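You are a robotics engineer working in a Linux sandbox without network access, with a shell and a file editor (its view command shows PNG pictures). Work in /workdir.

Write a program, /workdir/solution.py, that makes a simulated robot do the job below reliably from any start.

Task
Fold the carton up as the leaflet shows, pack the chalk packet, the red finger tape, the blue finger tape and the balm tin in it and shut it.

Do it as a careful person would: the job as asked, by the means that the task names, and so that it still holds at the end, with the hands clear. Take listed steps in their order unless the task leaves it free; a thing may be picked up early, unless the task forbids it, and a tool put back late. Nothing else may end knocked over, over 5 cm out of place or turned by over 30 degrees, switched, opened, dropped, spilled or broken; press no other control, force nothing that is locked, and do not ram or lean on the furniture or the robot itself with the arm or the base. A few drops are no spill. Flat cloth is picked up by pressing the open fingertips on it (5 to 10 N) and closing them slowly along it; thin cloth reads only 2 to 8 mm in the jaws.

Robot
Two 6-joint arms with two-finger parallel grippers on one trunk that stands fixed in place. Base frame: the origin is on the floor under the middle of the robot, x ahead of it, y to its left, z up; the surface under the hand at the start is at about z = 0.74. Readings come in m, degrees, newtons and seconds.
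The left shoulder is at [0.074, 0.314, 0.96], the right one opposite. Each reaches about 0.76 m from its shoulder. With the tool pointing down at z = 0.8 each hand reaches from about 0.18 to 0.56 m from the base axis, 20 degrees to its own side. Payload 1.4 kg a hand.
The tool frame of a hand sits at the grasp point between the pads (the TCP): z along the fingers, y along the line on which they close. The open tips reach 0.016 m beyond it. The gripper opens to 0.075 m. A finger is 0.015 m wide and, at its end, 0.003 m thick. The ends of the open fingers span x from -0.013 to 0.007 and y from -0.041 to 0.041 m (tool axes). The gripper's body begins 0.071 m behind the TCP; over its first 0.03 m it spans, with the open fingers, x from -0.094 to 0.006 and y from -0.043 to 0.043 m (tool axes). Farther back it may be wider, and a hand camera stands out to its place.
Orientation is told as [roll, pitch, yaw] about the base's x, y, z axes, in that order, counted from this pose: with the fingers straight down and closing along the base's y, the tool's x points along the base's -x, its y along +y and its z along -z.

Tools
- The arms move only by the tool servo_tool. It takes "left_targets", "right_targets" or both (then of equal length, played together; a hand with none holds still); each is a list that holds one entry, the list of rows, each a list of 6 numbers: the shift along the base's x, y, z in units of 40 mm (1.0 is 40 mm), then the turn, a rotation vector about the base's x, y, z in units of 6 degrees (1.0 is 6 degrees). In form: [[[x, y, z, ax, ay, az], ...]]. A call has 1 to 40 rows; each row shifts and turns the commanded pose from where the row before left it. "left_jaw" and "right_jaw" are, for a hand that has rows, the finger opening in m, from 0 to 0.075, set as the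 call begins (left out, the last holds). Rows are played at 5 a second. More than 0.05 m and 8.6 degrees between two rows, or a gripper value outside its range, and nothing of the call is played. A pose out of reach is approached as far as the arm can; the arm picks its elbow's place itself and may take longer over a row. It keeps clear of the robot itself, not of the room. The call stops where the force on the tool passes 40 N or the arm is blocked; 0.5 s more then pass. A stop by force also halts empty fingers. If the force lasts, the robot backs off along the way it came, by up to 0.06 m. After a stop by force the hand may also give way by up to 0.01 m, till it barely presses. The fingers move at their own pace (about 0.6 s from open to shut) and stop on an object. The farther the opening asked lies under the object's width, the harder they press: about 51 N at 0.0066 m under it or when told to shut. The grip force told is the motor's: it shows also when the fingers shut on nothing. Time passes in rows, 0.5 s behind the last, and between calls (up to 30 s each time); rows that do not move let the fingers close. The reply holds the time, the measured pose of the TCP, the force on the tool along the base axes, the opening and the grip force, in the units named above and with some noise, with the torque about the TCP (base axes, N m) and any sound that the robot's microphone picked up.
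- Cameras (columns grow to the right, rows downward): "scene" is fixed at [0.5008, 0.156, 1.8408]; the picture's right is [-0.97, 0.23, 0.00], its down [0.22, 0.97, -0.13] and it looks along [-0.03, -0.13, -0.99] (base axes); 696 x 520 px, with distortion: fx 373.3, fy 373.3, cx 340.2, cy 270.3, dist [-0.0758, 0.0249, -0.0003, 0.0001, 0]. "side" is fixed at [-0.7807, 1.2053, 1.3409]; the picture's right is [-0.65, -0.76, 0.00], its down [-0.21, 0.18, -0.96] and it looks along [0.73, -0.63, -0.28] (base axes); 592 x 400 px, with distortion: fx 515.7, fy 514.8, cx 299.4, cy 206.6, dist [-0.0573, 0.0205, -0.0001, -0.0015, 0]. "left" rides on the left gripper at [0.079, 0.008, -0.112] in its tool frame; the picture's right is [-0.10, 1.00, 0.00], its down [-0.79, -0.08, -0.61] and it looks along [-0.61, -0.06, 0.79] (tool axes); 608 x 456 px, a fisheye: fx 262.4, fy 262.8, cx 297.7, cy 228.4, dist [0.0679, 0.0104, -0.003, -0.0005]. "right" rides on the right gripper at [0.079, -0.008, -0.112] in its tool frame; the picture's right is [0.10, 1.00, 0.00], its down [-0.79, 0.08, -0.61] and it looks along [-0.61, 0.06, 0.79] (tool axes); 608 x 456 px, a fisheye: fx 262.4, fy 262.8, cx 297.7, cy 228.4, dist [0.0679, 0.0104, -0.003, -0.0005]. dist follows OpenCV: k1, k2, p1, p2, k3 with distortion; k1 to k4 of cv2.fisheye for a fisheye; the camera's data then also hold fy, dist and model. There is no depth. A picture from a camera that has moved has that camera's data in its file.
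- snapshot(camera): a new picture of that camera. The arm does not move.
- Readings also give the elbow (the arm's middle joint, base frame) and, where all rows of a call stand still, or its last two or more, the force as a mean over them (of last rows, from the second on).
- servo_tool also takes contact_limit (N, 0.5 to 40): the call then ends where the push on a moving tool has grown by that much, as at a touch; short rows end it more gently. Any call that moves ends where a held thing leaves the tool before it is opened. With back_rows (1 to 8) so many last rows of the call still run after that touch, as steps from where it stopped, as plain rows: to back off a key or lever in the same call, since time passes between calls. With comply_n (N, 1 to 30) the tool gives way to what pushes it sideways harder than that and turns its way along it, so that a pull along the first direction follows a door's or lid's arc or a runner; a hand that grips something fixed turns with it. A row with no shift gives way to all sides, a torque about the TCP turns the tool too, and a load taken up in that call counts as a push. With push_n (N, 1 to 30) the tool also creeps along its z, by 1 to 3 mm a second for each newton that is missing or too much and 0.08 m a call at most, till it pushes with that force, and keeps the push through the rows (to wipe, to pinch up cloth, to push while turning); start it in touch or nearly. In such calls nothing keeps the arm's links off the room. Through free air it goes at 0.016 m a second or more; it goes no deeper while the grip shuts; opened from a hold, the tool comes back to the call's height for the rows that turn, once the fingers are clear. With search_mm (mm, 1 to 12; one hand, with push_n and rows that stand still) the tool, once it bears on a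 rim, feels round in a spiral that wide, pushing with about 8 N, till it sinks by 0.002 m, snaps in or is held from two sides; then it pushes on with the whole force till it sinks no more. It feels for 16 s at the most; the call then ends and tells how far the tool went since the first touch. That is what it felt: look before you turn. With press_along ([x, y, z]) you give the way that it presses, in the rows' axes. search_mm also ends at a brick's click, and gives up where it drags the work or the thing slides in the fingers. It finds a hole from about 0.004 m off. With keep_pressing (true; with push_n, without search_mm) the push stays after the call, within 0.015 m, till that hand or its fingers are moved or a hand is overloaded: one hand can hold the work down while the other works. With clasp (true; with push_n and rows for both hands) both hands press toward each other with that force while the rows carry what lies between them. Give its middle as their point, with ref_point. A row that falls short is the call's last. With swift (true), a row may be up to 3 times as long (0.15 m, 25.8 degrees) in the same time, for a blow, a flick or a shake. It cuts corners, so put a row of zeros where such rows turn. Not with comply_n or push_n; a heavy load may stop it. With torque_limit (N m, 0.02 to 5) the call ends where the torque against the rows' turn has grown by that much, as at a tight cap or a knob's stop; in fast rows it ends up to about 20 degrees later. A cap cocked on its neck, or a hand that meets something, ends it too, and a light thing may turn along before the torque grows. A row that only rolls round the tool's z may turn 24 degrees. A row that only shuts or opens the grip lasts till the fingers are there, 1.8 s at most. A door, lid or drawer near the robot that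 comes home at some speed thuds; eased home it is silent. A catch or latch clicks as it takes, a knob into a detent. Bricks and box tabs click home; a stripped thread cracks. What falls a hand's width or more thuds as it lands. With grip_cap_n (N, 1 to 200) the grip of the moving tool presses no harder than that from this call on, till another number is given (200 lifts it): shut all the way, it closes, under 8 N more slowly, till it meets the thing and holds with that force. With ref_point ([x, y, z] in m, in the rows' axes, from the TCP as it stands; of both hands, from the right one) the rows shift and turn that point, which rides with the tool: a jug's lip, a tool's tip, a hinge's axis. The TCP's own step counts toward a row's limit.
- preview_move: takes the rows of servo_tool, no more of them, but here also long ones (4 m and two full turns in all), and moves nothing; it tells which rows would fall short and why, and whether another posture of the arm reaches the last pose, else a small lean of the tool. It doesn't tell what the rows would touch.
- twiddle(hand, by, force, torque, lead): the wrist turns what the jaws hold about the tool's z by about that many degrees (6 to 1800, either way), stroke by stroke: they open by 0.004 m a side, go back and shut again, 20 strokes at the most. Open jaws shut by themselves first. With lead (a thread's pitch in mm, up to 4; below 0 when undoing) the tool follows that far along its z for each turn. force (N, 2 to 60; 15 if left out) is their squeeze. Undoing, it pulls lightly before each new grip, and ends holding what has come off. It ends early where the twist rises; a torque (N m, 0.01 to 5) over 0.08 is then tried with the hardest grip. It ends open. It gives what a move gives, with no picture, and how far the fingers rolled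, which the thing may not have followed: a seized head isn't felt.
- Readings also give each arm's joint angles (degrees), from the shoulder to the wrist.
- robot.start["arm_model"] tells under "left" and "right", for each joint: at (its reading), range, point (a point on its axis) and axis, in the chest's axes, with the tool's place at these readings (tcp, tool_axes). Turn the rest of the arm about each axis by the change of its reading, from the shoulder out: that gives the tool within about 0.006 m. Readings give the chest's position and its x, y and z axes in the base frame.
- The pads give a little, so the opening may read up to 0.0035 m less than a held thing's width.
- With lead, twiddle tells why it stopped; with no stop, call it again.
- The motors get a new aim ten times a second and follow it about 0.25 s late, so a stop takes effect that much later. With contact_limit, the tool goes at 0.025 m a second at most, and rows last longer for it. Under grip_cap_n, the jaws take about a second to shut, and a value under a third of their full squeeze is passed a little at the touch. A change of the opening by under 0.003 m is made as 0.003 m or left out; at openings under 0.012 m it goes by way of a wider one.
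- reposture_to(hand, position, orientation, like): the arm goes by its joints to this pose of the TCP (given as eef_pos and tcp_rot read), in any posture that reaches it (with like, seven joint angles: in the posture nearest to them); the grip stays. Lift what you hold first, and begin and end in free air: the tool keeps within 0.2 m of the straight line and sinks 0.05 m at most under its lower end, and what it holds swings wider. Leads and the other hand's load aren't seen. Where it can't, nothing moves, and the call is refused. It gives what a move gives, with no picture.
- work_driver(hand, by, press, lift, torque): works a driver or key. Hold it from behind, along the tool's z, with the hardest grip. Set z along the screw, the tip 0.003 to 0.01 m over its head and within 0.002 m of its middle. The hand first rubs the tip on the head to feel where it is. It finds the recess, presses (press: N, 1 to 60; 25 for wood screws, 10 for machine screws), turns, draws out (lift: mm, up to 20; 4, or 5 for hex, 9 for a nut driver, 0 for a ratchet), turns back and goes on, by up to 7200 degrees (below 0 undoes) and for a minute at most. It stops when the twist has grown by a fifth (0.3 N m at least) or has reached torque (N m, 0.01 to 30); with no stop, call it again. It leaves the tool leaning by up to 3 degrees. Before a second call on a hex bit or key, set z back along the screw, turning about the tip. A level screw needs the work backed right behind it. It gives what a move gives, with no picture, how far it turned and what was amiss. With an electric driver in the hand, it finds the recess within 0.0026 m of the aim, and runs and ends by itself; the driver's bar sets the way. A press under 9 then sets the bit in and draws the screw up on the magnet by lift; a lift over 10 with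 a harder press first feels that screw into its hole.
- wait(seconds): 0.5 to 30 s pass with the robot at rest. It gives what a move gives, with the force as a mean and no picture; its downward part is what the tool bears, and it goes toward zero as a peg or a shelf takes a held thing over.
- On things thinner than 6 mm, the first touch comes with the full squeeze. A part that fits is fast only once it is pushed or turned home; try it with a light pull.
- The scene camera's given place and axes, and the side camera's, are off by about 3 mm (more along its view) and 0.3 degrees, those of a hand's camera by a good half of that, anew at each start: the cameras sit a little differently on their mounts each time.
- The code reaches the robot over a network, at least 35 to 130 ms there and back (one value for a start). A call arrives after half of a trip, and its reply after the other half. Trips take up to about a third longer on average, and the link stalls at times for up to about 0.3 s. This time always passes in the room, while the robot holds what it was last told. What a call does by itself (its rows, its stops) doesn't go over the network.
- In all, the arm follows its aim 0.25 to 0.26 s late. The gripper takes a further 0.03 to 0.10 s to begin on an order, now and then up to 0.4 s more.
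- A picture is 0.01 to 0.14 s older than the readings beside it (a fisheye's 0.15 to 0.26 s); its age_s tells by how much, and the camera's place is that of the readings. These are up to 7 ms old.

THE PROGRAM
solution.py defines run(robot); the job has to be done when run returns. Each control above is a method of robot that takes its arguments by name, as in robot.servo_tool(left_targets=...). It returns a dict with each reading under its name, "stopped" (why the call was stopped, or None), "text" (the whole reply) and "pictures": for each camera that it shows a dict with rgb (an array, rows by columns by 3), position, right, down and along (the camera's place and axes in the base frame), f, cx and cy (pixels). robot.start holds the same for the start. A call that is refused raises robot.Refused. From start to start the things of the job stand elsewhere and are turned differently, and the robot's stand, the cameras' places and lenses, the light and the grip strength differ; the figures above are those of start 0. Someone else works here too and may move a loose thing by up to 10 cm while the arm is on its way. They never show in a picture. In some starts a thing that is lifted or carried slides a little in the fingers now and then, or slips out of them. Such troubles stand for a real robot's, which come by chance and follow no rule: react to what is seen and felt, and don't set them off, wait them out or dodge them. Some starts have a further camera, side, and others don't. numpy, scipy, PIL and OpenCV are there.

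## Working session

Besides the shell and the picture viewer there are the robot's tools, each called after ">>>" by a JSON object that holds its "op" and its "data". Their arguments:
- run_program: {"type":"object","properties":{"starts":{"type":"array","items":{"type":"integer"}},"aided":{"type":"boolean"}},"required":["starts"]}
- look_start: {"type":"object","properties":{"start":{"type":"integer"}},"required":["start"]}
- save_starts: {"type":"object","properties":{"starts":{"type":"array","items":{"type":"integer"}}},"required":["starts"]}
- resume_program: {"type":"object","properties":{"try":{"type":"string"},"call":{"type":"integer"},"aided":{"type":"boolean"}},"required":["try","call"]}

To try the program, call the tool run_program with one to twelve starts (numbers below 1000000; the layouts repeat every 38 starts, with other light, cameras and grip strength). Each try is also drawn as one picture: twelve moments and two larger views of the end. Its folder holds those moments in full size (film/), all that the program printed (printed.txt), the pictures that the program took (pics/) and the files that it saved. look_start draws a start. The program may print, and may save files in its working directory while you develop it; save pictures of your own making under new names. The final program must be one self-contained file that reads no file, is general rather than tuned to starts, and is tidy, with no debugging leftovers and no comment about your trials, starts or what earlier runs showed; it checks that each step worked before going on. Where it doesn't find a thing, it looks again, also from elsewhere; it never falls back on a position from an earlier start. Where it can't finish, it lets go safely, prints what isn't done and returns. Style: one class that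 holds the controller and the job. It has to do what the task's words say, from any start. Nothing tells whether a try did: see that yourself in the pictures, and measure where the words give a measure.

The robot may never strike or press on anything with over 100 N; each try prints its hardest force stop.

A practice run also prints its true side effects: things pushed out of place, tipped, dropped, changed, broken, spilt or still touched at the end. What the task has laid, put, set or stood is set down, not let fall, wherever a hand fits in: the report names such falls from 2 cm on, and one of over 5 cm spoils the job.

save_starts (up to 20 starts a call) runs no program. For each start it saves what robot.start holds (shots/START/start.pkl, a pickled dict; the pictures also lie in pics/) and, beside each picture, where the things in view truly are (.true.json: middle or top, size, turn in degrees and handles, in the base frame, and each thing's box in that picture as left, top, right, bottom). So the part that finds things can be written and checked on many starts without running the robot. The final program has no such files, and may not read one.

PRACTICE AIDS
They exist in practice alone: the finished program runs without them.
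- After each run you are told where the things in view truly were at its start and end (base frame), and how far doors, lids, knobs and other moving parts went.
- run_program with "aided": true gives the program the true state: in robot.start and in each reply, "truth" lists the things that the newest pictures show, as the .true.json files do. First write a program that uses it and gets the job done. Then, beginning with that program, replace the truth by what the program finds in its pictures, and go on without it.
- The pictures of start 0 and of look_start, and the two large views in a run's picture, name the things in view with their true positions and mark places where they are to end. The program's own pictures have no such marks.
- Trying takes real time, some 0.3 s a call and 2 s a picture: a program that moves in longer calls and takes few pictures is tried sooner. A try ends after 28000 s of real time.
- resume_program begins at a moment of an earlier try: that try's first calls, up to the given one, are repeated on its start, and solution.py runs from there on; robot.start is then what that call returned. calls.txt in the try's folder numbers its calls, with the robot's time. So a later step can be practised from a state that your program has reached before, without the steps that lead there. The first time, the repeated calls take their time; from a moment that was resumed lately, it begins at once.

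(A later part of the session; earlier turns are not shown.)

```bash
cd /workdir && cat src/g_pack.py src/h_shut.py
```

```text
    # ------------------------------------------------------------------ the things

    def in_the_way(self, name, point):
        """Whether the item, at this point, would be under the blank on its route, or under a hand that reaches far."""
        room = ITEMS[name].radius + 0.045
        for place in self.route:
            x, y = (about(UP, -place[2]) @ np.r_[point[:2] - place[:2], 0])[:2]
            if np.hypot(max(0, abs(x) - 0.135), max(0, y - 0.31, -0.17 - y)) < room:
                return True
        return any(np.linalg.norm((place + 0.17 * self.homeward(ITEMS[other].hand, place) - point)[:2]) < room
                   for other, place in self.items.items() if other != name and self.distance(other) > 0.64)

    def make_room(self):
        """Set aside the things that lie where the carton is to be slid and folded, and slide it there."""
        self.route = [self.place + np.r_[self.far_bench[:2] - self.place[:2], wrap(self.bench[2] - self.place[2])] * part
                      for part in np.linspace(0.2, 1, 5)] + [self.bench]
        for name in sorted(ITEMS, key=self.distance):
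            if name not in self.items:
                self.search(name)
            self.persist(f"the {name} cannot be moved out of the way", lambda: None,
                         lambda: not self.in_the_way(name, self.items[name]), lambda _: self.set_aside(name), 5)
        self.bring(self.far_bench)
        self.route = [self.bench]

    def distance(self, name):
        """How far the item lies from its arm's foot."""
        return np.linalg.norm(self.items.get(name, TABLE_MIDDLE)[:2] - self.arms[ITEMS[name].hand].points[0, :2])

    def search(self, name):
        """Look for an item with the scene camera, and failing that with the hands' cameras."""
        self.find_items(self.overview(), [name])
        for (hand, side), y, x in product(HANDS.items(), (0.34, 0.18), (0.3, 0.47)):
            if name not in self.items:
                self.withdraw(self.other(hand))
                self.travel(hand, Way(np.array([x, side * y, TABLE + 0.17]), slant(-X, 20)), JAW)
                self.find_items([self.view(hand)], [name])
        if name not in self.items:
            raise Fault(f"the {name} is nowhere to be seen")

    def grasps(self, name, lean, skews):
        """The ways of taking the item, with this lean, that keep the hand off the other things."""
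        item, place = ITEMS[name], self.items[name]
        homeward = self.homeward(item.hand, place)
        if item.round:
            cameras = [about(UP, angle) @ homeward for angle in (0, 30, -30, 60, -60, 90, -90)]
        else:
            lengthwise = about(UP, place[2]) @ X
            cameras = [about(UP, skew) @ lengthwise * sign for skew in skews for sign in (1, -1)]
            cameras = [camera for camera in cameras if camera @ homeward > -0.3]
        point = np.r_[place[:2], TABLE + 0.006]
        ways = [Way(point + (0.005 * camera + 0.002 * UP) * (lean > 45), slant(camera, lean)) for camera in cameras]
        return [way for way in ways if self.spares(name, way)]

    def spares(self, name, way):
        """Whether the low parts of the hand stay clear of the other items."""
        low = hull(way)[hull(way)[:, 2] < TABLE + 0.045, :2]
        return all(np.linalg.norm(low - place[:2], axis=1).min() > ITEMS[other].radius + 0.012
                   for other, place in self.items.items() if other != name)

    def reachable(self, hand, way):
        return not self.hindrance(hand, [raised(way, TABLE + 0.055), way], elbow=28)

    def close_look(self, name):
        """Find the item anew from just over it; someone may have moved it."""
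        hand = ITEMS[name].hand
        self.withdraw(self.other(hand))
        for _ in range(3):
            place = self.items[name]
            cameras = [about(UP, angle) @ self.homeward(hand, place) for angle in (0, 50, -50, 90, -90)]
            over = (Way(np.r_[place[:2], TABLE + 0.09] + camera * short, slant(camera, lean)) for camera in cameras
                    for lean, short in ((10, 0), (0, -0.03), (25, 0.01), (35, 0.04), (45, 0.08), (45, 0.16)))
            self.travel(hand, self.choose(hand, ([way] for way in over))[0], JAW)
            seen = self.find_item(self.view(hand), name, place, 0.13, 0.002)[1]
            if seen is None:
                self.search(name)
                continue
            self.items[name] = seen
            if np.linalg.norm((seen - place)[:2]) < 0.04:
                return
        raise Fault(f"the {name} is not to be seen from close by")

    def carry(self, name, take, put):
        """Take the item at one point of a path and set it down at another, or else back where it was."""
        hand = ITEMS[name].hand

        def held():
            return 0.04 < self.width(hand) < 0.058

        def set_down(way):
            for step in self.lifted(hand, way, self.clearance(self.aim(hand).at, way.at)), way:
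                if held():
                    self.travel(hand, step)
            if held():
                self.items[name] = np.r_[way.at[:2], np.degrees(np.arctan2(way.turn[1, 1], way.turn[0, 1])) + 90]
            self.grip(hand, self.width(hand) + 0.011 if held() else JAW, cap=200, rows=4)
            self.rise(hand, TABLE + 0.07)

        self.travel(hand, take, JAW)
        self.grip(hand, 0, cap=9, rows=7)
        try:
            self.rise(hand, TABLE + 0.03)
            set_down(put)
        except Fault:
            if hand in self.lost:
                self.take_over(hand)
            set_down(take)
            raise

    def free_spots(self, name):
        """Places on the bare table, in easy reach and out of the way, nearest to the item first."""
        hand = ITEMS[name].hand
        bare = cv2.erode(self.ground.astype(np.uint8), np.ones((19, 19))) > 0
        spots = TABLE_GRID[::3, ::3][bare[::3, ::3]]
        reach = np.linalg.norm((spots - self.arms[hand].points[0])[:, :2], axis=1)
        spots = spots[(reach < 0.53) & (spots[:, 0] > 0.33) & (spots[:, 1] > self.wall + 0.08)]
        for other, place in self.items.items():
            if other != name:
                spots = spots[np.linalg.norm(spots[:, :2] - place[:2], axis=1) > ITEMS[other].radius + 0.075]
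        spots = spots[np.argsort(np.linalg.norm(spots[:, :2] - self.items[name][:2], axis=1))]
        return [spot for spot in spots
                if not any(self.in_the_way(name, spot + 0.012 * way) for way in (X, Y, -X, -Y))][:40:4]

    def set_aside(self, name):
        """Move the item to a free spot, from where it is easily taken."""
        self.close_look(name)
        hand, spots = ITEMS[name].hand, self.free_spots(name)
        for skews, lean in product(([0], [12, -12], [24, -24]), (5, 20, 35, 44, 48, 51)):
            take = next((way for way in self.grasps(name, lean, skews) if self.reachable(hand, way)), None)
            for spot in spots if take else []:
                put = Way(spot + (take.at[2] - TABLE - 0.001) * UP, slant(self.homeward(hand, spot), lean))
                if self.spares(name, put) and self.reachable(hand, put):
                    return self.carry(name, take, put)
        self.draw_near(name)

    def draw_near(self, name):
        """Slide an item that cannot be taken where it lies toward the arm, under a fingertip."""
        item, place = ITEMS[name], self.items[name]
        homeward = self.homeward(item.hand, place)
        top = np.r_[place[:2], TABLE + item.height] + homeward * (0.018 if item.round else 0.012)
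        pull = 2 * homeward - 5 * UP
        start, end = self.choose(item.hand, ([Way(top + homeward * slide, slant(homeward, lean - 120 * slide), pull)
                                              for slide in (0, 0.1)] for lean in (24, 36, 45, 52, 56)), elbow=28)
        self.travel(item.hand, Way(top + 0.005 * UP, start.turn), 0)
        self.move({item.hand: [start._replace(force=-5 * UP), end, end._replace(force=-5 * UP), raised(end, TABLE + 0.06)]},
                  step=0.006)
        self.items[name] = place + np.r_[homeward[:2] * 0.07, 0]

    def pack(self):
        for name in ITEMS:
            self.pack_item(name)

    def slot(self, name):
        x, y = ITEMS[name].slot
        return np.r_[self.place[:2], TABLE] - x * self.robotward + y * self.lidward * -self.near

    def pack_item(self, name):
        item, hand = ITEMS[name], ITEMS[name].hand

        def look():
            self.withdraw(self.other(hand))
            self.look_in(hand)

        def packed():
            seen = self.find_item(self.inside, name, self.slot(name), 0.03, 0.001)[1]
            if seen is not None:
                self.items[name] = seen
            return seen is not None

        def act(_):
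            self.close_look(name)
            for lean in 8, 17, 26:
                camera = self.outward(hand) if item.round else self.robotward
                put = Way(self.slot(name) + (0.005 + CARD) * UP, slant(camera, lean))
                take = next((way for way in self.grasps(name, lean, [0]) if self.reachable(hand, way)), None)
                if take and self.reachable(hand, put):
                    return self.carry(name, take, put)
            self.set_aside(name)

        self.persist(f"the {name} does not get into the carton", look, packed, act, 7)

    def look_in(self, hand):
        turn = slant(self.robotward, 5, -self.outward(hand), 15)
        self.inside = self.peer(hand, Way(self.at(0, 0, 0.12) + self.outward(hand) * 0.01 - self.robotward * 0.02, turn), {})
    # ------------------------------------------------------------------ shutting

    def shut(self):
        unsure = {}

        def look():
            self.withdraw(self.back)
            turn = slant(self.robotward, 5, self.lidward, 35)
            self.inside = self.peer(self.front, Way(self.at(0.05 * self.near, -0.1, 0.13), turn), unsure)

        def closed():
            return self.folds["back wall"] + self.folds["lid"]

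        def covered():
            top = np.array([[self.at(x, y, 0.05) for x in np.arange(-0.08, 0.08, 0.004)] for y in np.arange(-0.07, 0.07, 0.004)])
            return likeness(read(self.inside, project(self.inside, top)), "blue").mean() < 0.01

        def act(_):
            unsure.update({"back wall": (32, 92), "lid": (0, 96)})
            if closed() < 158:
                self.close_lid()
            self.press_lid()
            self.folds.update({"back wall": 88, "lid": 94})

        self.persist("the lid does not stay shut", look, lambda: closed() > 176 and covered(), act, 5)

    def close_lid(self):
        """The back hand folds the lid over between its fingers; the front one leads the flap in behind the wall."""
        front, back, lidward = self.front, self.back, self.lidward

        def pushing(wall, lid, distance, tilt):
            at, inward = self.on_lid(wall, lid, distance)
            turn = slant(self.robotward, 0, -lidward, tilt)
            return Way(at, turn, spot=finger(turn, -lidward, JAW + 0.002)), inward

        def backing(wall, opening=0, tilt=56):
            turn, inward = slant(self.robotward, 0, -lidward, tilt), rising(lidward, wall + 90)
            at = self.at(0, 0.0815, CARD / 2) + rising(lidward, wall) * 0.038 - inward * 0.003
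            return Way(at, turn, spot=finger(turn, lidward, opening + 0.002)), inward

        def guiding(y, z):
            return Way(self.at(0, y, z), slant(self.robotward, 0, lidward, 17))

        wall, lid = self.folds["back wall"], self.folds["lid"]
        self.hold(front, (-0.055 * self.near, -0.079, 0.053), 55, 20, inward=3)
        if lid < 25:
            opening, steps = JAW, [pushing(angle, 5, 0.125, 45) for angle in (wall, 55, 70, 80, 90) if angle >= wall]
            steps += [pushing(90, *step) for step in ((20, 0.12, 45), (34, 0.11, 39), (44, 0.085, 32), (52, 0.066, 29))]
        else:       # a lid that is bent already would catch its wings behind the ears, so the wall itself is pushed up
            opening, steps = 0, [backing(angle) for angle in np.linspace(wall, 87, 5)]
        first = steps[0][0]
        self.travel(back, first._replace(at=first.at + lidward * 0.06), opening)
        self.move({back: first})
        force = self.lead(back, steps[1:], 1.5, 7 if opening else 5, slack=0.004)
        if not opening:
            for opening, tilt, share in (0.025, 56, 0.8), (0.05, 56, 0.7), (JAW, 54, 0.7), (JAW, 42, 0.4):
                self.move({back: backing(87, opening, tilt)[0]._replace(force=-share * force * lidward)}, jaws={back: opening})
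            force = 1.5
        steps = [pushing(90, 60, 0.064, 33)] + [pushing(90, 64.5, 0.064, 32)] * 3
        force = self.lead(back, steps, force, 8, slack=0.003)
        way, inward = steps[-1]
        if (way.at - self.place_of(back, way.spot)) @ inward > 0.011:
            raise Fault("the lid is caught")
        post = raised(self.aim(front), 0)
        self.move({front: [post, post._replace(at=post.at - lidward * 0.04 + UP * 0.012), guiding(-0.115, 0.078)]}, step=0.01)
        push = self.lead(front, [(guiding(y, z), lidward) for y, z in (
            (-0.098, 0.078), (-0.09, 0.075), (-0.082, 0.071), (-0.076, 0.068), (-0.07, 0.066))], 0, 6, slack=0.002)
        for lid, z in (68, 0.058), (71, 0.055), (76, 0.055), (80, 0.055):
            self.move({front: guiding(-0.07, z)._replace(force=lidward * push)}, step=0.005)
            force = self.lead(back, [pushing(90, lid, 0.064, 32)], force, 14, slack=0.002)
        self.move({front: [guiding(-0.07, 0.06), guiding(-0.12, 0.065), guiding(-0.15, 0.09)]}, step=0.01)
        self.rise(back, TABLE + 0.085)
        self.folds.update({"back wall": 88, "lid": 84})

    def press_lid(self):
        """Press the lid home near its front edge."""
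        hand, turn = self.back, slant(self.robotward, 0, -self.lidward, 25)
        self.withdraw(self.front)
        self.travel(hand, Way(self.at(0, -0.035, 0.055 + 0.12 * cos(self.folds["lid"] - 4)), turn), 0)
        self.move({hand: Way(self.at(0, -0.035, 0.053), turn, -8 * UP)}, step=0.006)
        self.rise(hand, TABLE + 0.12)


def run(robot):
    CartonPacker(robot).work()
```

```bash
cd /workdir && cat src/a_shape.py; cat sm.py lg.sh mv.sh go.sh
```

```text
# The blank, as it lies flat: x runs across it, y toward the lid, from the middle of the base.
# A panel hangs on its parent by a crease that lies `crease` metres `outward` from that middle.
Panel = namedtuple("Panel", "parent outward crease width outline")
CARD = 0.003
SIDE_NAMES = {1: "right", -1: "left"}
# Where a crease is worked: a point on it, the way out over the flat card, the card's width, the camera's side.
Crease = namedtuple("Crease", "at out width camera")


def strip(start, end, half_width, half_end=None):
    half_end = half_end or half_width
    return [(-half_width, start), (half_width, start), (half_end, end), (-half_end, end)]


def blank():
    panels = {
        "base": Panel(None, Y, 0, 0, strip(-0.0815, 0.0815, 0.0965)),
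        "front wall": Panel("base", -Y, 0.0815, 0.0492, strip(-0.0815, -0.1307, 0.0965)),
        "wall top": Panel("front wall", -Y, 0.1307, 0.0067, strip(-0.1307, -0.1374, 0.094)),
        "inner wall": Panel("wall top", -Y, 0.1374, 0.0466, strip(-0.1374, -0.1845, 0.094, 0.091)),
        "back wall": Panel("base", Y, 0.0815, 0.049, strip(0.0815, 0.1304, 0.0965)),
        "lid": Panel("back wall", Y, 0.1304, 0.153, strip(0.1304, 0.2835, 0.092)),
        "flap": Panel("lid", Y, 0.2835, 0.0415, strip(0.2835, 0.325, 0.087, 0.076))}
    for sign, name in SIDE_NAMES.items():
        side = f"{name} side"
        for part, panel in {
            side: Panel("base", sign * X, 0.0965, 0.0492, [
                (0.0965, -0.078), (0.1457, -0.078), (0.1457, 0.078), (0.0965, 0.078)]),
            f"{name} front ear": Panel(side, -Y, 0.078, 0.0595, [
                (0.0985, -0.078), (0.1445, -0.078), (0.143, -0.1165), (0.1325, -0.1375), (0.0985, -0.1375)]),
            f"{name} back ear": Panel(side, Y, 0.078, 0.0565, [
                (0.0985, 0.078), (0.1445, 0.078), (0.143, 0.118), (0.1325, 0.1345), (0.0985, 0.1345)]),
            f"{name} wing": Panel("lid", sign * X, 0.092, 0.0407, [
                (0.092, 0.136), (0.107, 0.144), (0.121, 0.16), (0.1327, 0.181), (0.1327, 0.261), (0.092, 0.276)]),
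        }.items():
            panels[part] = panel._replace(outline=[(sign * x, y) for x, y in panel.outline])
    return panels


def prism(outline, low, high):
    return np.array([(x, y, z) for z in (low, high) for x, y in outline])


def faces(outline):
    """The ten planes (normal, offset) that bound a piece of card; some may repeat."""
    corners = prism(outline, 0, 0)[:len(outline)]
    normals = np.cross(np.roll(corners, -1, 0) - corners, UP)
    normals *= np.sign(((corners - corners.mean(0)) * normals).sum(1))[:, None]
    normals /= np.linalg.norm(normals, axis=1)[:, None]
    planes = np.c_[normals, (normals * corners).sum(1)]
    return np.vstack([np.r_[UP, CARD], np.r_[-UP, 0], np.resize(planes, (6, 4))])


def rims(panels, spacing=0.004):
    """Points along both rims of every panel: rows of place, direction and the panel's number."""
    rows = []
    for number, panel in enumerate(panels.values()):
        for a, b in zip(np.array(panel.outline), np.roll(panel.outline, -1, 0)):
            count = int(np.linalg.norm(b - a) / spacing)
            rows += [[*(a + (b - a) * (k + 0.5) / count), z, *unit(b - a), 0, number]
                     for k in range(count) for z in (0, CARD)]
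    return np.array(rows)


PANELS = blank()
PARTS = list(PANELS)
FACES = np.array([faces(panel.outline) for panel in PANELS.values()])
RIMS = rims(PANELS)


def disc(radius):
    return [(radius * cos(angle), radius * sin(angle)) for angle in range(0, 360, 20)]


def ring(colour):
    return [(colour, prism(disc(0.024), 0, 0.02)), ("ground", prism(disc(0.0135), 0.02, 0.02))]


# The things to pack; a slot is given in the base frame's axes, from the middle of the carton.
Item = namedtuple("Item", "solids height radius round hand slot")
ITEMS = {
    "chalk packet": Item([("white", prism(strip(-0.025, 0.025, 0.0375), 0, 0.024)),
                          ("blue", prism(strip(-0.025, -0.008, 0.0375), 0.024, 0.024))],
                         0.024, 0.045, False, "left", (-0.041, -0.029)),
    "red finger tape": Item(ring("red"), 0.02, 0.024, True, "left", (0.043, -0.03)),
    "blue finger tape": Item(ring("blue"), 0.02, 0.024, True, "right", (-0.038, 0.033)),
    "balm tin": Item([("green", prism(disc(0.025), 0, 0.02))], 0.02, 0.025, True, "right", (0.038, 0.033))}


def hangs_on(part, other):
    return part == other or part is not None and hangs_on(PANELS[part].parent, other)


CARRIES = np.array([[hangs_on(part, other) for other in PARTS] for part in PARTS])


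def panel_frames(place, folds):
    """The turns and shifts that take the panels from the flat blank to where they are."""
    turns, shifts = [about(UP, place[2])], [np.r_[place[:2], TABLE]]
    for part in PARTS[1:]:
        panel = PANELS[part]
        turn, shift = turns[PARTS.index(panel.parent)], shifts[PARTS.index(panel.parent)]
        fold = about(np.cross(panel.outward, UP), folds[part])
        pivot = panel.outward * panel.crease + UP * CARD / 2
        turns.append(turn @ fold)
        shifts.append(shift + turn @ (pivot - fold @ pivot))
    return np.array(turns), np.array(shifts)


def card_solids(folds):
    """The carton as coloured solids, in its own frame."""
    turns, shifts = panel_frames(np.zeros(3), folds)
    return [("card", prism(panel.outline, 0, CARD) @ turn.T + shift - TABLE * UP)
            for panel, turn, shift in zip(PANELS.values(), turns, shifts)]


def first_hit(eye, targets, turns, shifts):
    """The number of the panel that the eye sees in the direction of each target, or -1."""
    normals = np.einsum("pij,pfj->pfi", turns, FACES[..., :3])
    gap = FACES[..., 3] + np.einsum("pfi,pi->pf", normals, shifts - eye)
    rate = (normals.reshape(-1, 3) @ (targets - eye).T).reshape(*gap.shape, -1)
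    reach = gap[..., None] / np.where(rate == 0, 1e-12, rate)
    enter, leave = np.where(rate < 0, reach, 0).max(1), np.where(rate >= 0, reach, np.inf).min(1)
    enter[enter >= leave] = np.inf
    return np.where(np.isfinite(enter.min(0)), enter.argmin(0), -1)


def develop(picture):
    """A view: the camera's data, and the logarithms of red over green, blue over green, and brightness."""
    light = np.log(cv2.GaussianBlur(picture["rgb"].astype(np.float32), (0, 0), 0.7) + 2)
    return SimpleNamespace(
        colour=np.dstack([light[..., 0] - light[..., 1], light[..., 2] - light[..., 1], light.mean(2)]),
        eye=np.array(picture["position"], float),
        axes=square(np.array([picture[way] for way in ("right", "down", "along")]).T),
        focal=np.array([picture["f"], picture.get("fy", picture["f"])]), centre=np.array([picture["cx"], picture["cy"]]),
        dist=picture.get("dist", [0] * 5), fisheye=picture.get("model") == "fisheye")


def table_colour(view):
    """Whatever a camera's cast, the table is the greenest surface ahead of the robot."""
    colours = read(view, project(view, TABLE_GRID[45:90, 60:260])).reshape(3, -1).T
    colours = colours[colours[:, 2] > np.percentile(colours[:, 2], 90) - 1.2]
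    green = -colours[:, :2].sum(1)
    return np.median(colours[green >= np.percentile(green, 85)], 0)


def project(view, points):
    """Pixels of points in the base frame."""
    x, y, z = np.moveaxis((points - view.eye) @ view.axes, -1, 0)
    k = view.dist
    if view.fisheye:
        radius = np.hypot(x, y) + 1e-12
        angle = np.arctan2(radius, z)
        scale = angle * np.polyval([*k[::-1], 1], np.minimum(angle, 1.5) ** 2) / radius
        flat = x * scale, y * scale
    else:
        x, y = np.clip([x, y] / np.maximum(z, 1e-3), -2, 2)
        r2 = x * x + y * y
        scale = np.polyval([k[4], k[1], k[0], 1], r2)
        flat = (x * scale + 2 * k[2] * x * y + k[3] * (r2 + 2 * x * x),
                y * scale + 2 * k[3] * x * y + k[2] * (r2 + 2 * y * y))
    return np.stack(flat, -1) * view.focal + view.centre


def read(view, pixels):
    """Redness, blueness and brightness, against the table's, at a 2-D array of pixels."""
    return np.moveaxis(cv2.remap(view.colour, pixels.astype(np.float32), None, cv2.INTER_LINEAR,
                                 borderValue=(0, 0, -9)), -1, 0)


def ramp(value, zero, one):
    return np.clip((value - zero) / (one - zero), 0, 1)


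def warmth(colour):
    """0 on the table, 1 on card."""
    return (colour[0] - colour[1]) / 0.39


def likeness(colour, kind):
    """How much, from 0 to 1, colours look like a kind of surface."""
    red, blue, bright = colour
    if kind == "ground":
        return np.maximum(likeness(colour, "table"), likeness(colour, "card"))
    return ramp(bright, -1.7, -1.4) * {
        "table": lambda: ramp(abs(red), 0.11, 0.07) * ramp(abs(blue), 0.11, 0.07),
        "card": lambda: ramp(warmth(colour), 0.45, 0.7) * ramp(blue + 0.15 * red, 0.05, 0.01),
        "white": lambda: ramp(abs(red - 0.16), 0.1, 0.06) * ramp(blue, 0, 0.04) * ramp(bright, -0.7, -0.45),
        "blue": lambda: ramp(blue - red, 0.17, 0.33),
        "red": lambda: ramp(red, 0.3, 0.5) * ramp(blue + 0.15 * red, 0.01, 0.05),
        "green": lambda: ramp(red, -0.1, -0.2) * ramp(blue, -0.02, -0.07),
    }[kind]()


def patches(mask, width, depth):
    """Those connected patches of a mask on the table's grid that hold a block of this size, in cells."""
    mask = mask.astype(np.uint8)
    labels = cv2.connectedComponents(mask)[1]
    return np.isin(labels, labels[cv2.erode(mask, np.ones((depth, width)), borderValue=0) > 0])


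def match(view, solids, around, centre, span, headings, cell, height=0.0):
    """Where on the table, within span of centre, the view best shows coloured convex solids.

    The solids are (kind, corners), later ones hiding earlier ones, and stand on the kind `around`.
    Returns the score, from 0 to 1, and the place (x, y, heading).
    """
    level = TABLE + height
    middle = np.r_[centre[:2], level]
    shadows = []
    for heading in headings:
        corners = [np.r_[centre[:2], TABLE] + solid @ about(UP, heading).T - view.eye for _, solid in solids]
        shadows.append([(view.eye + part / np.maximum(part[:, 2:] / (level - view.eye[2]), 0.1) - middle)[:, :2] / cell
                        for part in corners])
    band = max(2, round(0.008 / cell))
    half = np.ceil(np.abs(np.vstack(sum(shadows, []))).max(0).clip(0, 0.4 / cell)).astype(int) + band + 1
    room = np.ceil(np.ones(2) * span / cell).astype(int)
    grid = np.stack(np.meshgrid(*[np.arange(-n, n + 1) * cell for n in half + room], 0), -1)[:, :, 0]
    colour = read(view, project(view, middle + grid))
    kinds = list(dict.fromkeys([around] + [kind for kind, _ in solids]))
    maps = [likeness(colour, kind).astype(np.float32) for kind in kinds]
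    best = 0, np.r_[centre[:2], headings[0]]
    for heading, shadow in zip(headings, shadows):
        labels = np.zeros(2 * half[::-1] + 1, np.uint8)
        for (kind, _), outline in zip(solids, shadow):
            hull = cv2.convexHull(np.round((outline + half) * 16).astype(np.int32))
            cv2.fillConvexPoly(labels, hull, kinds.index(kind), shift=4)
        near = cv2.dilate(labels, np.ones((2 * band + 1,) * 2)) > 0
        masks = [((labels == number) & near).astype(np.float32) for number in range(len(kinds))]
        score = np.prod([cv2.matchTemplate(seen, mask / max(1, mask.sum()), cv2.TM_CCORR).clip(0)
                         for seen, mask in zip(maps, masks)], 0) ** (1 / len(kinds))
        _, top, _, where = cv2.minMaxLoc(score)
        if top > best[0]:
            best = top, np.r_[centre[:2] + (where - room) * cell, heading]
    return best


def seek_rims(view, turns, shifts, reach, parts=PARTS):
    """Find the picture's edges within `reach` pixels of those rims of the parts that should show."""
    rims = RIMS[np.isin(RIMS[:, 6], [PARTS.index(part) for part in parts])]
    owner = rims[:, 6].astype(int)
    points = np.einsum("nij,nj->ni", turns[owner], rims[:, :3]) + shifts[owner]
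    along = np.einsum("nij,nj->ni", turns[owner], rims[:, 3:6])
    across = np.cross(points - view.eye, along)
    across /= np.linalg.norm(across, axis=1)[:, None] + 1e-12
    hits = np.array([first_hit(view.eye, points + across * step, turns, shifts) for step in (-3e-4, 3e-4)])
    # Card that faces up is brighter than card that stands; against the table its colour tells.
    facing = turns[:, 2, 2] * np.sign(((view.eye - shifts) * turns[:, :, 2]).sum(1))
    shade, outer = np.diff(np.maximum(facing, 0)[hits], axis=0)[0], (hits < 0).any(0)
    sign = np.where(outer, np.sign(hits[1] - hits[0]), np.sign(shade))
    keep = (hits == owner).any(0) & (outer | (abs(shade) > 0.4))
    if not keep.any():
        return None
    owner, points, along, outer = owner[keep], points[keep], along[keep], outer[keep]
    across = (across * sign[:, None])[keep]
    pixels = project(view, points)
    normal, tangent = ((project(view, points + 1e-4 * way) - pixels) * 1e4 for way in (across, along))
    scale, length = np.linalg.norm(normal, axis=1), np.linalg.norm(tangent, axis=1) + 1e-9
    steps = np.arange(-reach - 3, reach + 3.1, 0.5)
    line = pixels[:, None] + steps[:, None] * (normal / scale[:, None])[:, None]
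    colour = np.mean([read(view, line + k * (tangent / length[:, None])[:, None]) for k in (-1.5, 0, 1.5)], 0)
    card, table = likeness(colour, "card"), likeness(colour, "table")
    behind = view.eye[0] + (points - view.eye)[:, 0] * (view.eye[2] - TABLE) / (view.eye - points)[:, 2]
    on_table = (view.bare[0] < behind) & (behind < view.bare[1])
    table = np.where(on_table[:, None], table, ramp(warmth(colour), 0.55, 0.35))
    signal = np.where(outer[:, None], warmth(colour) / 0.5, colour[2] / 0.2)
    slope = signal[:, 9:-3] - signal[:, 3:-9]
    strength = slope * card[:, 12:] * np.where(outer[:, None], table, card)[:, :-12]
    rows, best = np.arange(len(points)), strength.argmax(1)
    before, top, after = (slope[rows, np.clip(best + k, 0, slope.shape[1] - 1)] for k in (-1, 0, 1))
    fine = np.clip(0.5 * (after - before) / np.maximum(2 * top - before - after, 1e-6), -1, 1)
    return SimpleNamespace(
        owner=owner, points=points, across=across, scale=scale, pixels=pixels,
        offset=steps[6:-6][best] + fine / 2, found=ramp(strength[rows, best], 0.3, 0.9),
        clear=np.maximum(card, table)[:, [0, -1]].min(1), weight=np.minimum(1, length / scale * 1.3))
# compact trace: python3 sm.py RUN [start]
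import sys,glob,re
A=dict(start_fold='P',swing='S',start_ear='E',squeeze_ear='Q',lift_front='L',roll_front='R',press_wall_top='T',lift_lid='LL',push_back_wall='PB',set_aside='aside',draw_near='draw',carry='C',search='search',close_lid='CL',press_lid='PL')
for d in sorted(glob.glob(f"runs/{int(sys.argv[1]):03d}_start{sys.argv[2] if len(sys.argv)>2 else '*'}")):
    o=[d[14:]+':']; key=None; n=0
    for l in open(d+'/log.txt'):
        w=l.split()
        if w[1]=='####':
            a=w[2]; key={'fold_side':r'\b[lr]s','right_side':r'\b[lr]s','fold_ear':r'\b[lr][fb]e','crease_wing':r'\b[lr]w','crease_flap':r'\bf','fold_back':r'\bbw','fold_front':r'\b(?:fw|iw)','shut':r'\b(?:bw|l|f)'}.get(a); first=a not in('right_side',)
            o.append('|'+{'fold_side':'s','right_side':'rs','fold_ear':'e','crease_wing':'w','crease_flap':'fl','fold_back':'bk','fold_front':'fr','make_room':'room','pack_item':w[3][:3],'bring':'br'}.get(a,a)+(f'@{w[0]}' if a in('fold_front','fold_back','shut','end','make_room') or w[3][:3]=='cha' else ''))
        elif w[1]=='>': o.append(A.get(w[2],w[2])+(w[3][:2] if w[2] in('set_aside','search') else '')); first=False
        elif w[1]=='!!': o.append(f'<{w[0]} '+re.sub(r"\s+"," ",' '.join(w[2:]).replace('the ',''))[:60]+'>') if w[2]=='FAULT' else 0
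        elif w[1]=='SOUND': o.append('♪'+('' if 'click' in l else ' '.join(w[3:6])))
        elif w[1] in('le','ri'):
            if o[-1].startswith('|br') or o[-1]=='.' or o[-1].strip('.')=='': o.append('.') if not key else 0
            if key and not first:
                m=re.findall(key+r'=(-?\d+)(/-?\d+)?',l)[:2 if 'fw' in key else 1 if 'bw|' not in key else 3]
                o.append(','.join(a+(b if b and abs(int(a)-int(b[1:]))>3 else '' if b else '?') for a,b in m))
        elif w[1]=='EXC': o.append(l[-200:])
    print(re.sub(r'(?<=\.) \.','.',' '.join(o)).replace(' |','|'))
#!/bin/bash
# lg.sh nLines [run [start]]   (G=pattern filters)
cd /workdir; R=$(printf %03d ${2:-$((10#$(ls runs|tail -1|cut -c1-3)))})
for D in runs/${R}_start${3:-*}; do echo $D
sed -E 's/\. +/ /g; s/\.\]/]/g; s/\[ +/[/g; s/ +\]/]/g; s/ +/ /g; s/array//g; s/\b0\.([0-9])/.\1/g' $D/log.txt | grep -E "${G:-.}" | cut -c1-${W:-230} | tail -n $1; done
#!/bin/bash
# mv.sh FROM TO [run [start]]
cd /workdir; R=$(printf %03d ${3:-$((10#$(ls runs|tail -1|cut -c1-3)))})
awk -v a=$1 -v b=$2 '$1>=a&&$1<=b' runs/${R}_start${4:-*}/moves.txt | sed -E 's/\. +/ /g; s/\.\]/]/g; s/\[ +/[/g; s/ +\]/]/g; s/ +/ /g; s/-0([] ])/0\1/g; s/\b0\.([0-9])/.\1/g'
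#!/bin/bash
# go.sh FIRST LAST [RUN CALL [START]]   (FIRST/LAST may be -)
cd /workdir; F=$([ "$1" = - ] && echo None || echo "'$1'"); L=$([ "$2" = - ] && echo None || echo "'$2'")
cat x_extra.py > e1.py 2>/dev/null
echo "def run(robot): dev(robot,$([ -n "$3" ] && echo "($3,$4,'${5:-*}')" || echo None),$F,$L)" >> e1.py
python3 build.py e1.py
```

```bash
cd /workdir && > x_extra.py; cat stops.py; python3 stops.py "092_*" | cut -c1-260 | head -70; ls runs/092_start60 | head -30
```

```text
# python3 stops.py GLOB : joint angles and forces at stops
import sys,glob,re
for d in sorted(glob.glob('runs/'+sys.argv[1])):
    T=re.split(r'\n(?=\d+ [a-z_]+ )',open(d+'/texts.txt').read()); last=None
    for t in T:
        m=re.search(r'stopped in row (\d+) \((\w+) hand\): (.*?)[;\n]',t)
        if m and 'held thing' not in m[3]:
            h=m[2]; g=lambda k,t=t:re.search(h+'_'+k+r': (.*)',t)[1].replace(', ',' ')
            print(d[5:].replace('_start',':'),t.split()[0],h[0],'row',m[1],m[3][4:22].replace('arm was ','')+('*' if 'outside' in m[3] else ''),g('joint angles').replace(' 0.0 ',' '),'F',g('wrist_force'),'T',g('torque'))
092:47 512 l row 1 force on the tool  [49.3 34.2 115.6 31.6 92.5 -40.7] F [-0.9 -1.3 3.5] T [-0.07 -0.18 0.0]
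092:50 480 l row 8 blocked (h* [43.3 31.9 119.1 24.4 83.5 -44.3] F [-0.4 -0.4 7.7] T [-0.05 -0.39 0.0]
092:50 500 l row 8 blocked (h* [43.2 32.0 118.7 25.4 83.3 -44.6] F [-1.9 -1.3 6.5] T [-0.06 -0.41 -0.01]
092:50 520 l row 8 blocked (h* [43.2 32.2 118.5 25.2 83.4 -44.6] F [-0.9 -0.7 7.0] T [-0.05 -0.39 -0.04]
092:50 540 l row 8 blocked (h* [43.3 32.0 118.9 24.9 83.5 -44.6] F [-1.3 -0.4 6.8] T [-0.05 -0.4 -0.02]
092:50 560 l row 8 blocked (h* [43.2 32.0 118.9 25.1 83.2 -44.6] F [-1.8 -0.4 7.1] T [-0.03 -0.37 0.01]
092:50 580 l row 8 blocked (h* [43.3 31.9 119.1 24.8 83.3 -44.7] F [-2.2 0.4 7.0] T [-0.08 -0.38 -0.02]
092:50 600 l row 8 blocked (h* [43.4 31.8 119.2 24.8 83.5 -44.6] F [-0.8 -0.2 6.0] T [-0.02 -0.35 -0.04]
092:50 620 l row 8 blocked (h* [43.3 31.8 119.2 24.8 83.4 -44.7] F [-0.6 -0.7 8.0] T [-0.06 -0.43 -0.03]
092:50 640 l row 8 blocked (h* [43.3 31.8 119.1 25.0 83.3 -44.7] F [-2.0 0.3 6.7] T [-0.06 -0.38 -0.03]
092:50 660 l row 8 blocked (h* [43.3 31.9 119.0 24.9 83.3 -44.8] F [-1.4 -0.7 6.4] T [-0.03 -0.36 -0.03]
092:50 680 l row 8 blocked (h* [43.2 31.8 119.2 24.8 83.2 -44.8] F [-1.7 -0.1 7.0] T [-0.08 -0.4 -0.03]
092:50 700 l row 8 blocked (h* [43.3 31.8 119.1 25.0 83.5 -44.7] F [-1.6 -0.9 5.5] T [-0.04 -0.37 0.0]
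092:60 271 r row 9 blocked [4.7 68.0 32.2 61.3 89.9 -25.6] F [-8.3 -0.8 -0.6] T [0.04 -0.06 0.03]
092:60 280 r row 14 blocked [2.8 58.5 41.4 56.8 92.4 2.2] F [-6.8 -0.5 -0.6] T [0.01 -0.04 0.02]
092:60 283 r row 6 force on the tool  [2.7 61.8 40.1 58.4 92.4 2.2] F [-3.5 0.2 -1.9] T [0.0 -0.02 -0.03]
092:60 588 r row 8 blocked [55.1 25.3 108.1 19.8 82.6 -30.8] F [-0.1 -0.9 0.4] T [-0.03 -0.04 0.01]
092:60 649 r row 8 blocked [37.3 56.1 55.6 45.7 77.4 -48.6] F [0.4 0.1 -0.1] T [0.06 -0.03 0.0]
092:60 988 r row 2 blocked (h* [25.1 52.3 79.1 40.4 92.0 -62.9] F [0.4 -0.6 5.5] T [0.05 0.34 0.0]
092:60 1016 r row 9 blocked (h* [30.6 34.1 113.1 6.4 101.8 -58.2] F [0.3 -1.4 5.4] T [-0.02 0.38 -0.01]
092:60 1046 r row 9 blocked (h* [35.4 28.5 130.1 -14.1 109.5 -54.3] F [0.8 -2.2 6.2] T [-0.03 0.24 -0.03]
092:60 1367 r row 1 blocked (h* [26.1 13.8 134.6 9.9 82.4 -60.7] F [0.0 1.0 0.2] T [0.02 0.09 -0.04]
092:60 1690 r row 8 blocked [38.5 46.7 47.9 55.8 83.5 40.0] F [0.4 0.5 0.2] T [-0.02 0.01 -0.01]
092:60 1744 r row 5 blocked [54.3 54.3 54.8 46.1 88.4 -35.2] F [-0.3 0.0 0.0] T [0.02 0.0 0.05]
092:60 1752 r row 7 blocked [54.4 43.8 50.9 53.3 89.0 -35.3] F [-0.5 -0.8 -0.4] T [0.0 -0.03 0.02]
092:60 1783 r row 12 blocked [-8.0 52.4 37.7 44.3 92.3 1.6] F [-7.2 1.2 -3.3] T [-0.03 -0.06 -0.01]
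092:60 1792 r row 8 blocked [-7.8 64.9 38.4 39.7 92.4 1.6] F [5.4 -1.0 0.4] T [0.04 0.05 0.01]
092:60 1829 r row 12 blocked [-8.2 48.9 48.0 39.4 92.3 1.4] F [4.9 -0.5 1.3] T [0.02 0.04 0.02]
092:60 1842 r row 7 blocked [-8.2 62.1 39.6 50.2 92.3 1.4] F [-14.4 2.3 -4.7] T [-0.01 0.03 -0.01]
092:60 1845 r row 10 force on the tool  [-8.3 53.0 39.6 55.5 92.3 1.4] F [6.4 -1.2 0.4] T [0.04 0.03 -0.01]
092:60 1871 r row 5 blocked [-8.4 68.3 40.6 36.8 92.3 1.5] F [-1.7 0.0 -1.2] T [0.01 0.03 0.01]
092:60 1908 r row 21 blocked [43.4 54.8 35.4 54.5 74.1 -42.6] F [-1.5 -2.3 -2.5] T [-0.02 -0.01 0.03]
092:60 1910 r row 5 blocked [43.3 57.9 32.9 59.9 73.8 -42.5] F [-1.3 -1.4 -2.5] T [-0.03 0.05 0.04]
092:60 1913 r row 5 blocked [43.3 57.0 33.5 57.9 73.7 -42.5] F [3.6 3.2 1.0] T [-0.01 0.03 0.0]
092:74 1205 l row 8 blocked (h* [37.6 30.2 124.3 27.5 90.2 -50.1] F [-1.8 -0.8 6.4] T [-0.07 -0.35 -0.06]
calls.txt
film
film.png
joints.txt
log.txt
moves.txt
p0004sc.pkl
p0004sc.png
p0008sc.pkl
p0008sc.png
p0013le.pkl
p0013le.png
p0018le.pkl
p0018le.png
p0023le.pkl
p0023le.png
p0028le.pkl
p0028le.png
p0033le.pkl
p0033le.png
p0038le.pkl
p0038le.png
p0043le.pkl
p0043le.png
p0048le.pkl
p0048le.png
p0053le.pkl
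p0053le.png
p0058le.pkl
p0058le.png
```

```bash
cd /workdir && cat build.py; ls src; cat src/*dev* 2>/dev/null | head -150; ls *.py
```

```text
# python3 build.py [experiment file]  -> solution.py (with dev tail when an experiment is given)
import sys,glob
s=''
for f in sorted(glob.glob('/workdir/src/*.py')):
    t=open(f).read().strip('\n')
    s+=('' if not s else '\n\n' if t.startswith('    ') else '\n\n\n')+t
s+='\n'
open('/workdir/core.py','w').write(s)
if len(sys.argv)>1: s+='\n\n'+open('/workdir/devtail.py').read()+'\n'+open(sys.argv[1]).read()
open('/workdir/solution.py','w').write(s)
compile(s,'solution.py','exec')
a_head.py
a_shape.py
b_class.py
c_arm.py
d_see.py
e_about.py
f_fold.py
g_pack.py
h_shut.py
build.py
cam.py
core.py
ctl.py
dev.py
devtail.py
e.py
e1.py
ed.py
edge.py
fit0.py
jb.py
jl.py
kin.py
lag.py
mock.py
mont.py
off.py
pv.py
sides.py
sm.py
solution.py
stops.py
sub.py
summ.py
sv.py
sv2.py
t1.py
t2.py
t3.py
tab.py
tc.py
tr.py
vt.py
x_extra.py
```

```bash
cd /workdir && cat devtail.py; sed -n '/^480 /,/^481 /p' runs/092_start50/texts.txt | head -40;  sed -n '/^588 /,/^589 /p' runs/092_start60/texts.txt | head -40
```

```text
import pickle, os, glob, traceback, time as _time
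np.set_printoptions(precision=3,suppress=True,linewidth=200)
def _name(n): return n[7:].replace('lid flap','flap').replace('lid wing','wing')
def _ab(n): return ''.join(w[0] for w in n.split())
_SKIP=('robot','f','inside')
class Dev(CartonPacker):
    """Logs, saves pictures and states; the truth (if aided) is only logged."""
    def __init__(s,robot,res=None):
        s.f=open('log.txt','w'); s.k=0; s.truth=[]; s.ang={}; s.tplace=None; s.off=np.zeros(2); s.t0=_time.time(); s.stage=''
        if res:
            d=glob.glob(f'/workdir/runs/{res[0]:03d}_start{res[2]}')[0]; s.__dict__.update(pickle.load(open(glob.glob(f'{d}/st_{res[1]:04d}*.pkl')[0],'rb'))); s.robot=robot; s.t0=_time.time()
        else: super().__init__(robot)
    def log(s,*a): print(s.k,*a,file=s.f,flush=True)
    def mark(s,name):
        s.log('####',name,f"t={s.now['time']:.0f} real={_time.time()-s.t0:.0f}"); pickle.dump({k:v for k,v in vars(s).items() if k not in _SKIP},open(f'st_{s.k:04d}.pkl','wb'))
    def call(s,control,**a):
        s.k+=1; r=super().call(control,**a)
        if control=='preview_move':
            if 'would fall' in r['text']: s.short=' '.join(r['text'].split())[:200]; print(s.k,s.short,file=open('short.txt','a'))
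        else: print(s.k,control,r['text'],file=open('texts.txt','a'))
        if r.get('stopped'): s.log('!! STOP',r['stopped'])
        for l in re.findall('heard:.*',r['text']): s.log('   SOUND',l)
        if control=='snapshot':
            c=a['camera']; s.file=f'p{s.k:04d}{c[:2]}'; cv2.imwrite(s.file+'.png',r['pictures'][c]['rgb'][...,::-1]); s.truth=r.get('truth') or []
            s.pic={k:v for k,v in r['pictures'][c].items() if k!='rgb'}
            s.ang.update({_name(t['name']):t['now'] for t in s.truth if 'now' in t})
            for t in s.truth:
                if t['name']=='carton': s.tplace=np.r_[t['centre'][:2],t['yaw']]; s.ttilt=t['tilt']
        return r
    def view(s,camera):
        v=super().view(camera)
        pickle.dump(dict(c=camera,view={k:x for k,x in vars(v).items() if k!='colour'},table=s.table_colour[camera],seed=1,truth=s.truth,ang=s.ang,tplace=s.tplace,place=s.place,folds=s.folds,items=s.items,
            q=s.joints(camera)-FLEX*s.load(camera) if camera in HANDS else None,pose=s.pose(camera) if camera in HANDS else None),open(s.file+'.pkl','wb'))
        return v
    def fit(s,*a,**k):
        r=super().fit(*a,**k); s.quality=0,r[2]; return r
    def note(s,view,unsure):
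        pickle.dump(unsure,open(s.file+'.uns','wb'))
        try: super().note(view,unsure)
        finally:
            o=f'  {s.file[-2:]} {s.place[:2].round(3)} {s.place[2]:.1f} q={s.quality[1]:.2f}'
            if s.tplace is not None: o+=f' e={np.r_[(s.place[:2]-s.tplace[:2]-s.off)*1e3,wrap(s.place[2]-s.tplace[2])].round(1)}'+(f' TILT{s.ttilt}' if s.ttilt>1 else '')
            seen={_name(t['name']) for t in s.truth if 'now' in t}
            s.log(o,*[f"{_ab(p)}={s.folds[p]:.0f}"+(f'/{s.ang[p]:.0f}' if p in seen else '') for p in PARTS if p in unsure or p in seen and abs(s.ang[p]-s.folds[p])>5])
    def survey(s):
        super().survey()
        if s.tplace is not None: s.off=s.place[:2]-s.tplace[:2]
        s.log('survey',s.place,'off',s.off*1e3,f'edge {s.edge:.3f} wall {s.wall:.3f}',{k[:4]:v.round(2) for k,v in s.items.items()})
    def plan_work(s):
        super().plan_work(); s.log(f'foot {s.foot:.3f} bench',s.bench,s.far_bench)
    def calibrate(s,hand,sp):
        r=super().calibrate(hand,sp); s.log('calibrated',hand,r,np.degrees(s.arms[hand].error[:6]).round(1),(s.arms[hand].error[[10,11,12,17,18,19]]*1e3).round(1)); return r
    def find_item(s,view,name,*a):
        r=super().find_item(view,name,*a); e=''
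        T=[t for t in s.truth if t['name'] in name]
        if T and r[1] is not None:
            t=min(T,key=lambda t:np.linalg.norm(t['centre'][:2]-r[1][:2])); e=f"e={((r[1][:2]-t['centre'][:2]-s.off)*1e3).round()} z={t['centre'][2]} tilt={t['tilt']}"
        if view.fisheye: s.log('   item',name[:4],f'{r[0]:.2f}',r[1],e)
        return r
    def recover(s):
        import sys; x=sys.exc_info()[1]
        if x: s.log('!! FAULT',repr(x),[(f.name,f.lineno) for f in traceback.extract_tb(x.__traceback__)][1:],getattr(s,'short','') if 'short' in str(x) or 'too ' in str(x) else '')
        super().recover()
    def play(s,plans,*a,**k):
        super().play(plans,*a,**k)
        for h in plans:
            A=s.arms[h]; print(s.k,h[0],int(A.force.any()),*np.degrees(A.goal-s.joints(h)).round(2),*A.heading.round(1),*np.degrees(A.goal).round(),*np.degrees(A.goal-(plans[h][-2][:6] if len(plans[h])>1 else A.goal)).round(2),file=open('joints.txt','a'))
            t=s.arms[h].spot; w=s.aim(h,t); p=s.place_of(h,t); q=p
            if s.place is not None: q=about(UP,-s.place[2])@(p-np.r_[s.place[:2],TABLE])
            print(s.k,h[0],(q*1e3).round(),'err',((p-w.at)*1e3).round(1),'dr',np.degrees(between(w.turn,s.pose(h)[1])).round(),'F',s.push(h,t).round(),'w',round(s.width(h)*1e3,1),'g',s.now[h+'_gripper_force'],file=open('moves.txt','a'))
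        import sys; f=sys._getframe(1); names=[]
        while f: names.append(f.f_code.co_name); f=f.f_back
        if s.truth and set(names)&set(PEEK) and 'travel' not in names and 'rise' not in names:
            s.peek(PEEK[(set(names)&set(PEEK)).pop()])
    def peek(s,parts):
        seen=set(); keep=s.file
        for cam in 'scene',s.back,s.front:
            if not set(parts)<=seen: s.call('snapshot',camera=cam); seen|={_name(t['name']) for t in s.truth if 'now' in t}
        s.file=keep; s.log('      ~',*[f"{_ab(p)}={s.ang[p]:.0f}" for p in parts if p in seen],f'tilt{s.ttilt}' if s.ttilt>1 else '')
PEEK={'close_lid':['back wall','lid','flap','left wing','right wing']}
def _traced(name,marks):
    def f(s,*a,**k):
        if marks: s.mark(name+' '+' '.join(str(x) for x in a if isinstance(x,(str,int))))
        else: s.log(' >',name,*[x if isinstance(x,str) else round(float(x),3) for x in a if isinstance(x,(str,int,float))])
        return getattr(CartonPacker,name)(s,*a,**k)
    setattr(Dev,name,f)
for _n in 'make_room bring fold_side fold_ear right_side fold_front crease_wing crease_flap fold_back pack_item shut'.split(): _traced(_n,True)
for _n in 'start_fold swing start_ear squeeze_ear lift_front roll_front press_wall_top lift_lid push_back_wall set_aside draw_near carry search close_lid press_lid'.split(): _traced(_n,False)
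def _flat(c):
    n=lambda:c.near
    return [('get_bearings',c.get_bearings),('make_room',c.make_room),('far',lambda:c.fold_side(-n())),('bring',lambda:c.bring(c.bench)),('near',lambda:c.fold_side(n())),
      ('be1',lambda:(c.withdraw(c.front),c.fold_ear(c.back,n()))),('be2',lambda:c.fold_ear(c.back,-n())),('fe1',lambda:(c.withdraw(c.back),c.fold_ear(c.front,n()))),('fe2',lambda:c.fold_ear(c.front,-n())),
      ('rs1',lambda:c.right_side(-n())),('rs2',lambda:c.right_side(n())),('front',c.fold_front),('w1',lambda:c.crease_wing(-n())),('w2',lambda:c.crease_wing(n())),('flap',c.crease_flap),('back',c.fold_back)]+[(k[:4].strip(),lambda k=k:c.pack_item(k)) for k in ITEMS]+[('shut',c.shut)]
def dev(robot,res=None,first=None,last=None):
    c=Dev(robot,res)
    try:
        if not first and not last: c.work()
        else:
            L=_flat(c); names=[k for k,_ in L]
            for k,f in L[names.index(first or names[0]):names.index(last or names[-1])+1]: f()
        c.mark('end')
    except Exception as x: c.log('EXC',[(f.name,f.lineno) for f in traceback.extract_tb(x.__traceback__)],repr(x))
    c.call('snapshot',camera='scene'); c.log('truth',{_ab(k):round(v) for k,v in c.ang.items()})
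480 servo_tool time: 495.8
left_eef_pos: [0.3001, 0.0901, 0.7543]
left_tcp_rot: [-1.5, -7.8, -87.7]
left_wrist_force: [-0.4, -0.4, 7.7]
left_torque: [-0.05, -0.39, 0.0]
left_width: 0.0747
left_gripper_force: 0.1
left_joint angles: [43.3, 31.9, 0.0, 119.1, 24.4, 83.5, -44.3]
left_elbow: [0.176, 0.1911, 1.1839]
right_eef_pos: [0.2894, -0.3421, 0.8964]
right_tcp_rot: [1.9, 2.1, 4.0]
right_wrist_force: [0.3, 0.6, 0.4]
right_torque: [0.01, 0.03, 0.0]
right_width: 0.0
right_gripper_force: 34.8
right_joint angles: [-9.0, 6.5, 0.0, 117.6, 58.4, 88.6, -13.0]
right_elbow: [0.1093, -0.3081, 1.222]
left joints allow a turn about the tool's z of: [70.0, -170.0]
chest position: [-0.0002, -0.0, 0.9601]
chest axes: [[1.0, 0.0, 0.0001], [0.0, 1.0, 0.0], [-0.0001, 0.0, 1.0]]
stops so far: 1
stopped in row 8 (left hand): the arm was blocked (hand on something outside); the commanded pose is now the measured one
482 servo_tool time: 498.7
left_eef_pos: [0.298, 0.0955, 0.8843]
left_tcp_rot: [-2.3, -6.8, -87.8]
left_wrist_force: [0.2, -0.2, -2.2]
left_torque: [-0.02, 0.0, 0.03]
left_width: 0.075
left_gripper_force: 0.0
left_joint angles: [42.9, 16.3, 0.0, 107.2, 53.4, 83.6, -44.8]
left_elbow: [0.1289, 0.2358, 1.2127]
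right_eef_pos: [0.2895, -0.342, 0.8964]
right_tcp_rot: [1.9, 2.1, 4.0]
right_wrist_force: [-0.7, 0.1, 0.1]
right_torque: [-0.02, 0.01, 0.01]
right_width: 0.0
right_gripper_force: 34.0
right_joint angles: [-9.0, 6.5, 0.0, 117.6, 58.4, 88.6, -13.0]
right_elbow: [0.1093, -0.3081, 1.222]
left joints allow a turn about the tool's z of: [70.0, -170.0]
588 servo_tool time: 645.9
left_eef_pos: [0.4057, 0.1149, 0.7591]
left_tcp_rot: [-31.0, 0.7, 1.8]
left_wrist_force: [-0.1, 1.1, 4.3]
left_torque: [0.04, -0.05, -0.01]
left_width: 0.0
left_gripper_force: 36.2
left_joint angles: [14.2, 44.9, 0.0, 102.1, 24.3, 60.1, 18.4]
left_elbow: [0.26, 0.2499, 1.147]
right_eef_pos: [0.3052, 0.0504, 0.8412]
right_tcp_rot: [-8.5, -26.5, 89.7]
right_wrist_force: [-0.1, -0.9, 0.4]
right_torque: [-0.03, -0.04, 0.01]
right_width: 0.0264
right_gripper_force: 0.1
right_joint angles: [55.1, 25.3, 0.0, 108.1, 19.8, 82.6, -30.8]
right_elbow: [0.1359, -0.1911, 1.1989]
right joints allow a turn about the tool's z of: [150.0, -80.0]
chest position: [-0.0001, 0.0001, 0.96]
chest axes: [[1.0, 0.0, 0.0001], [0.0, 1.0, 0.0], [-0.0001, 0.0, 1.0]]
stops so far: 4, the hardest at 40 N
stopped in row 8 (right hand): the arm was blocked; the commanded pose is now the measured one
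590 servo_tool time: 647.6
left_eef_pos: [0.406, 0.1147, 0.7597]
left_tcp_rot: [-31.1, 0.7, 1.8]
left_wrist_force: [-0.8, 0.9, 2.2]
left_mean force: [-0.54, 0.66, 2.84]
left_torque: [0.04, -0.06, -0.01]
left_width: 0.0
left_gripper_force: 36.2
left_joint angles: [14.1, 44.8, 0.0, 102.1, 24.3, 60.0, 18.5]
left_elbow: [0.26, 0.2499, 1.147]
right_eef_pos: [0.3056, 0.0503, 0.8413]
right_tcp_rot: [-8.6, -26.6, 89.8]
right_wrist_force: [-0.8, -1.1, -0.9]
right_mean force: [-0.49, -0.79, -0.57]
right_torque: [0.03, 0.04, -0.02]
right_width: 0.075
right_gripper_force: 0.0
right_joint angles: [55.1, 25.3, 0.0, 108.1, 19.8, 82.6, -30.9]
```

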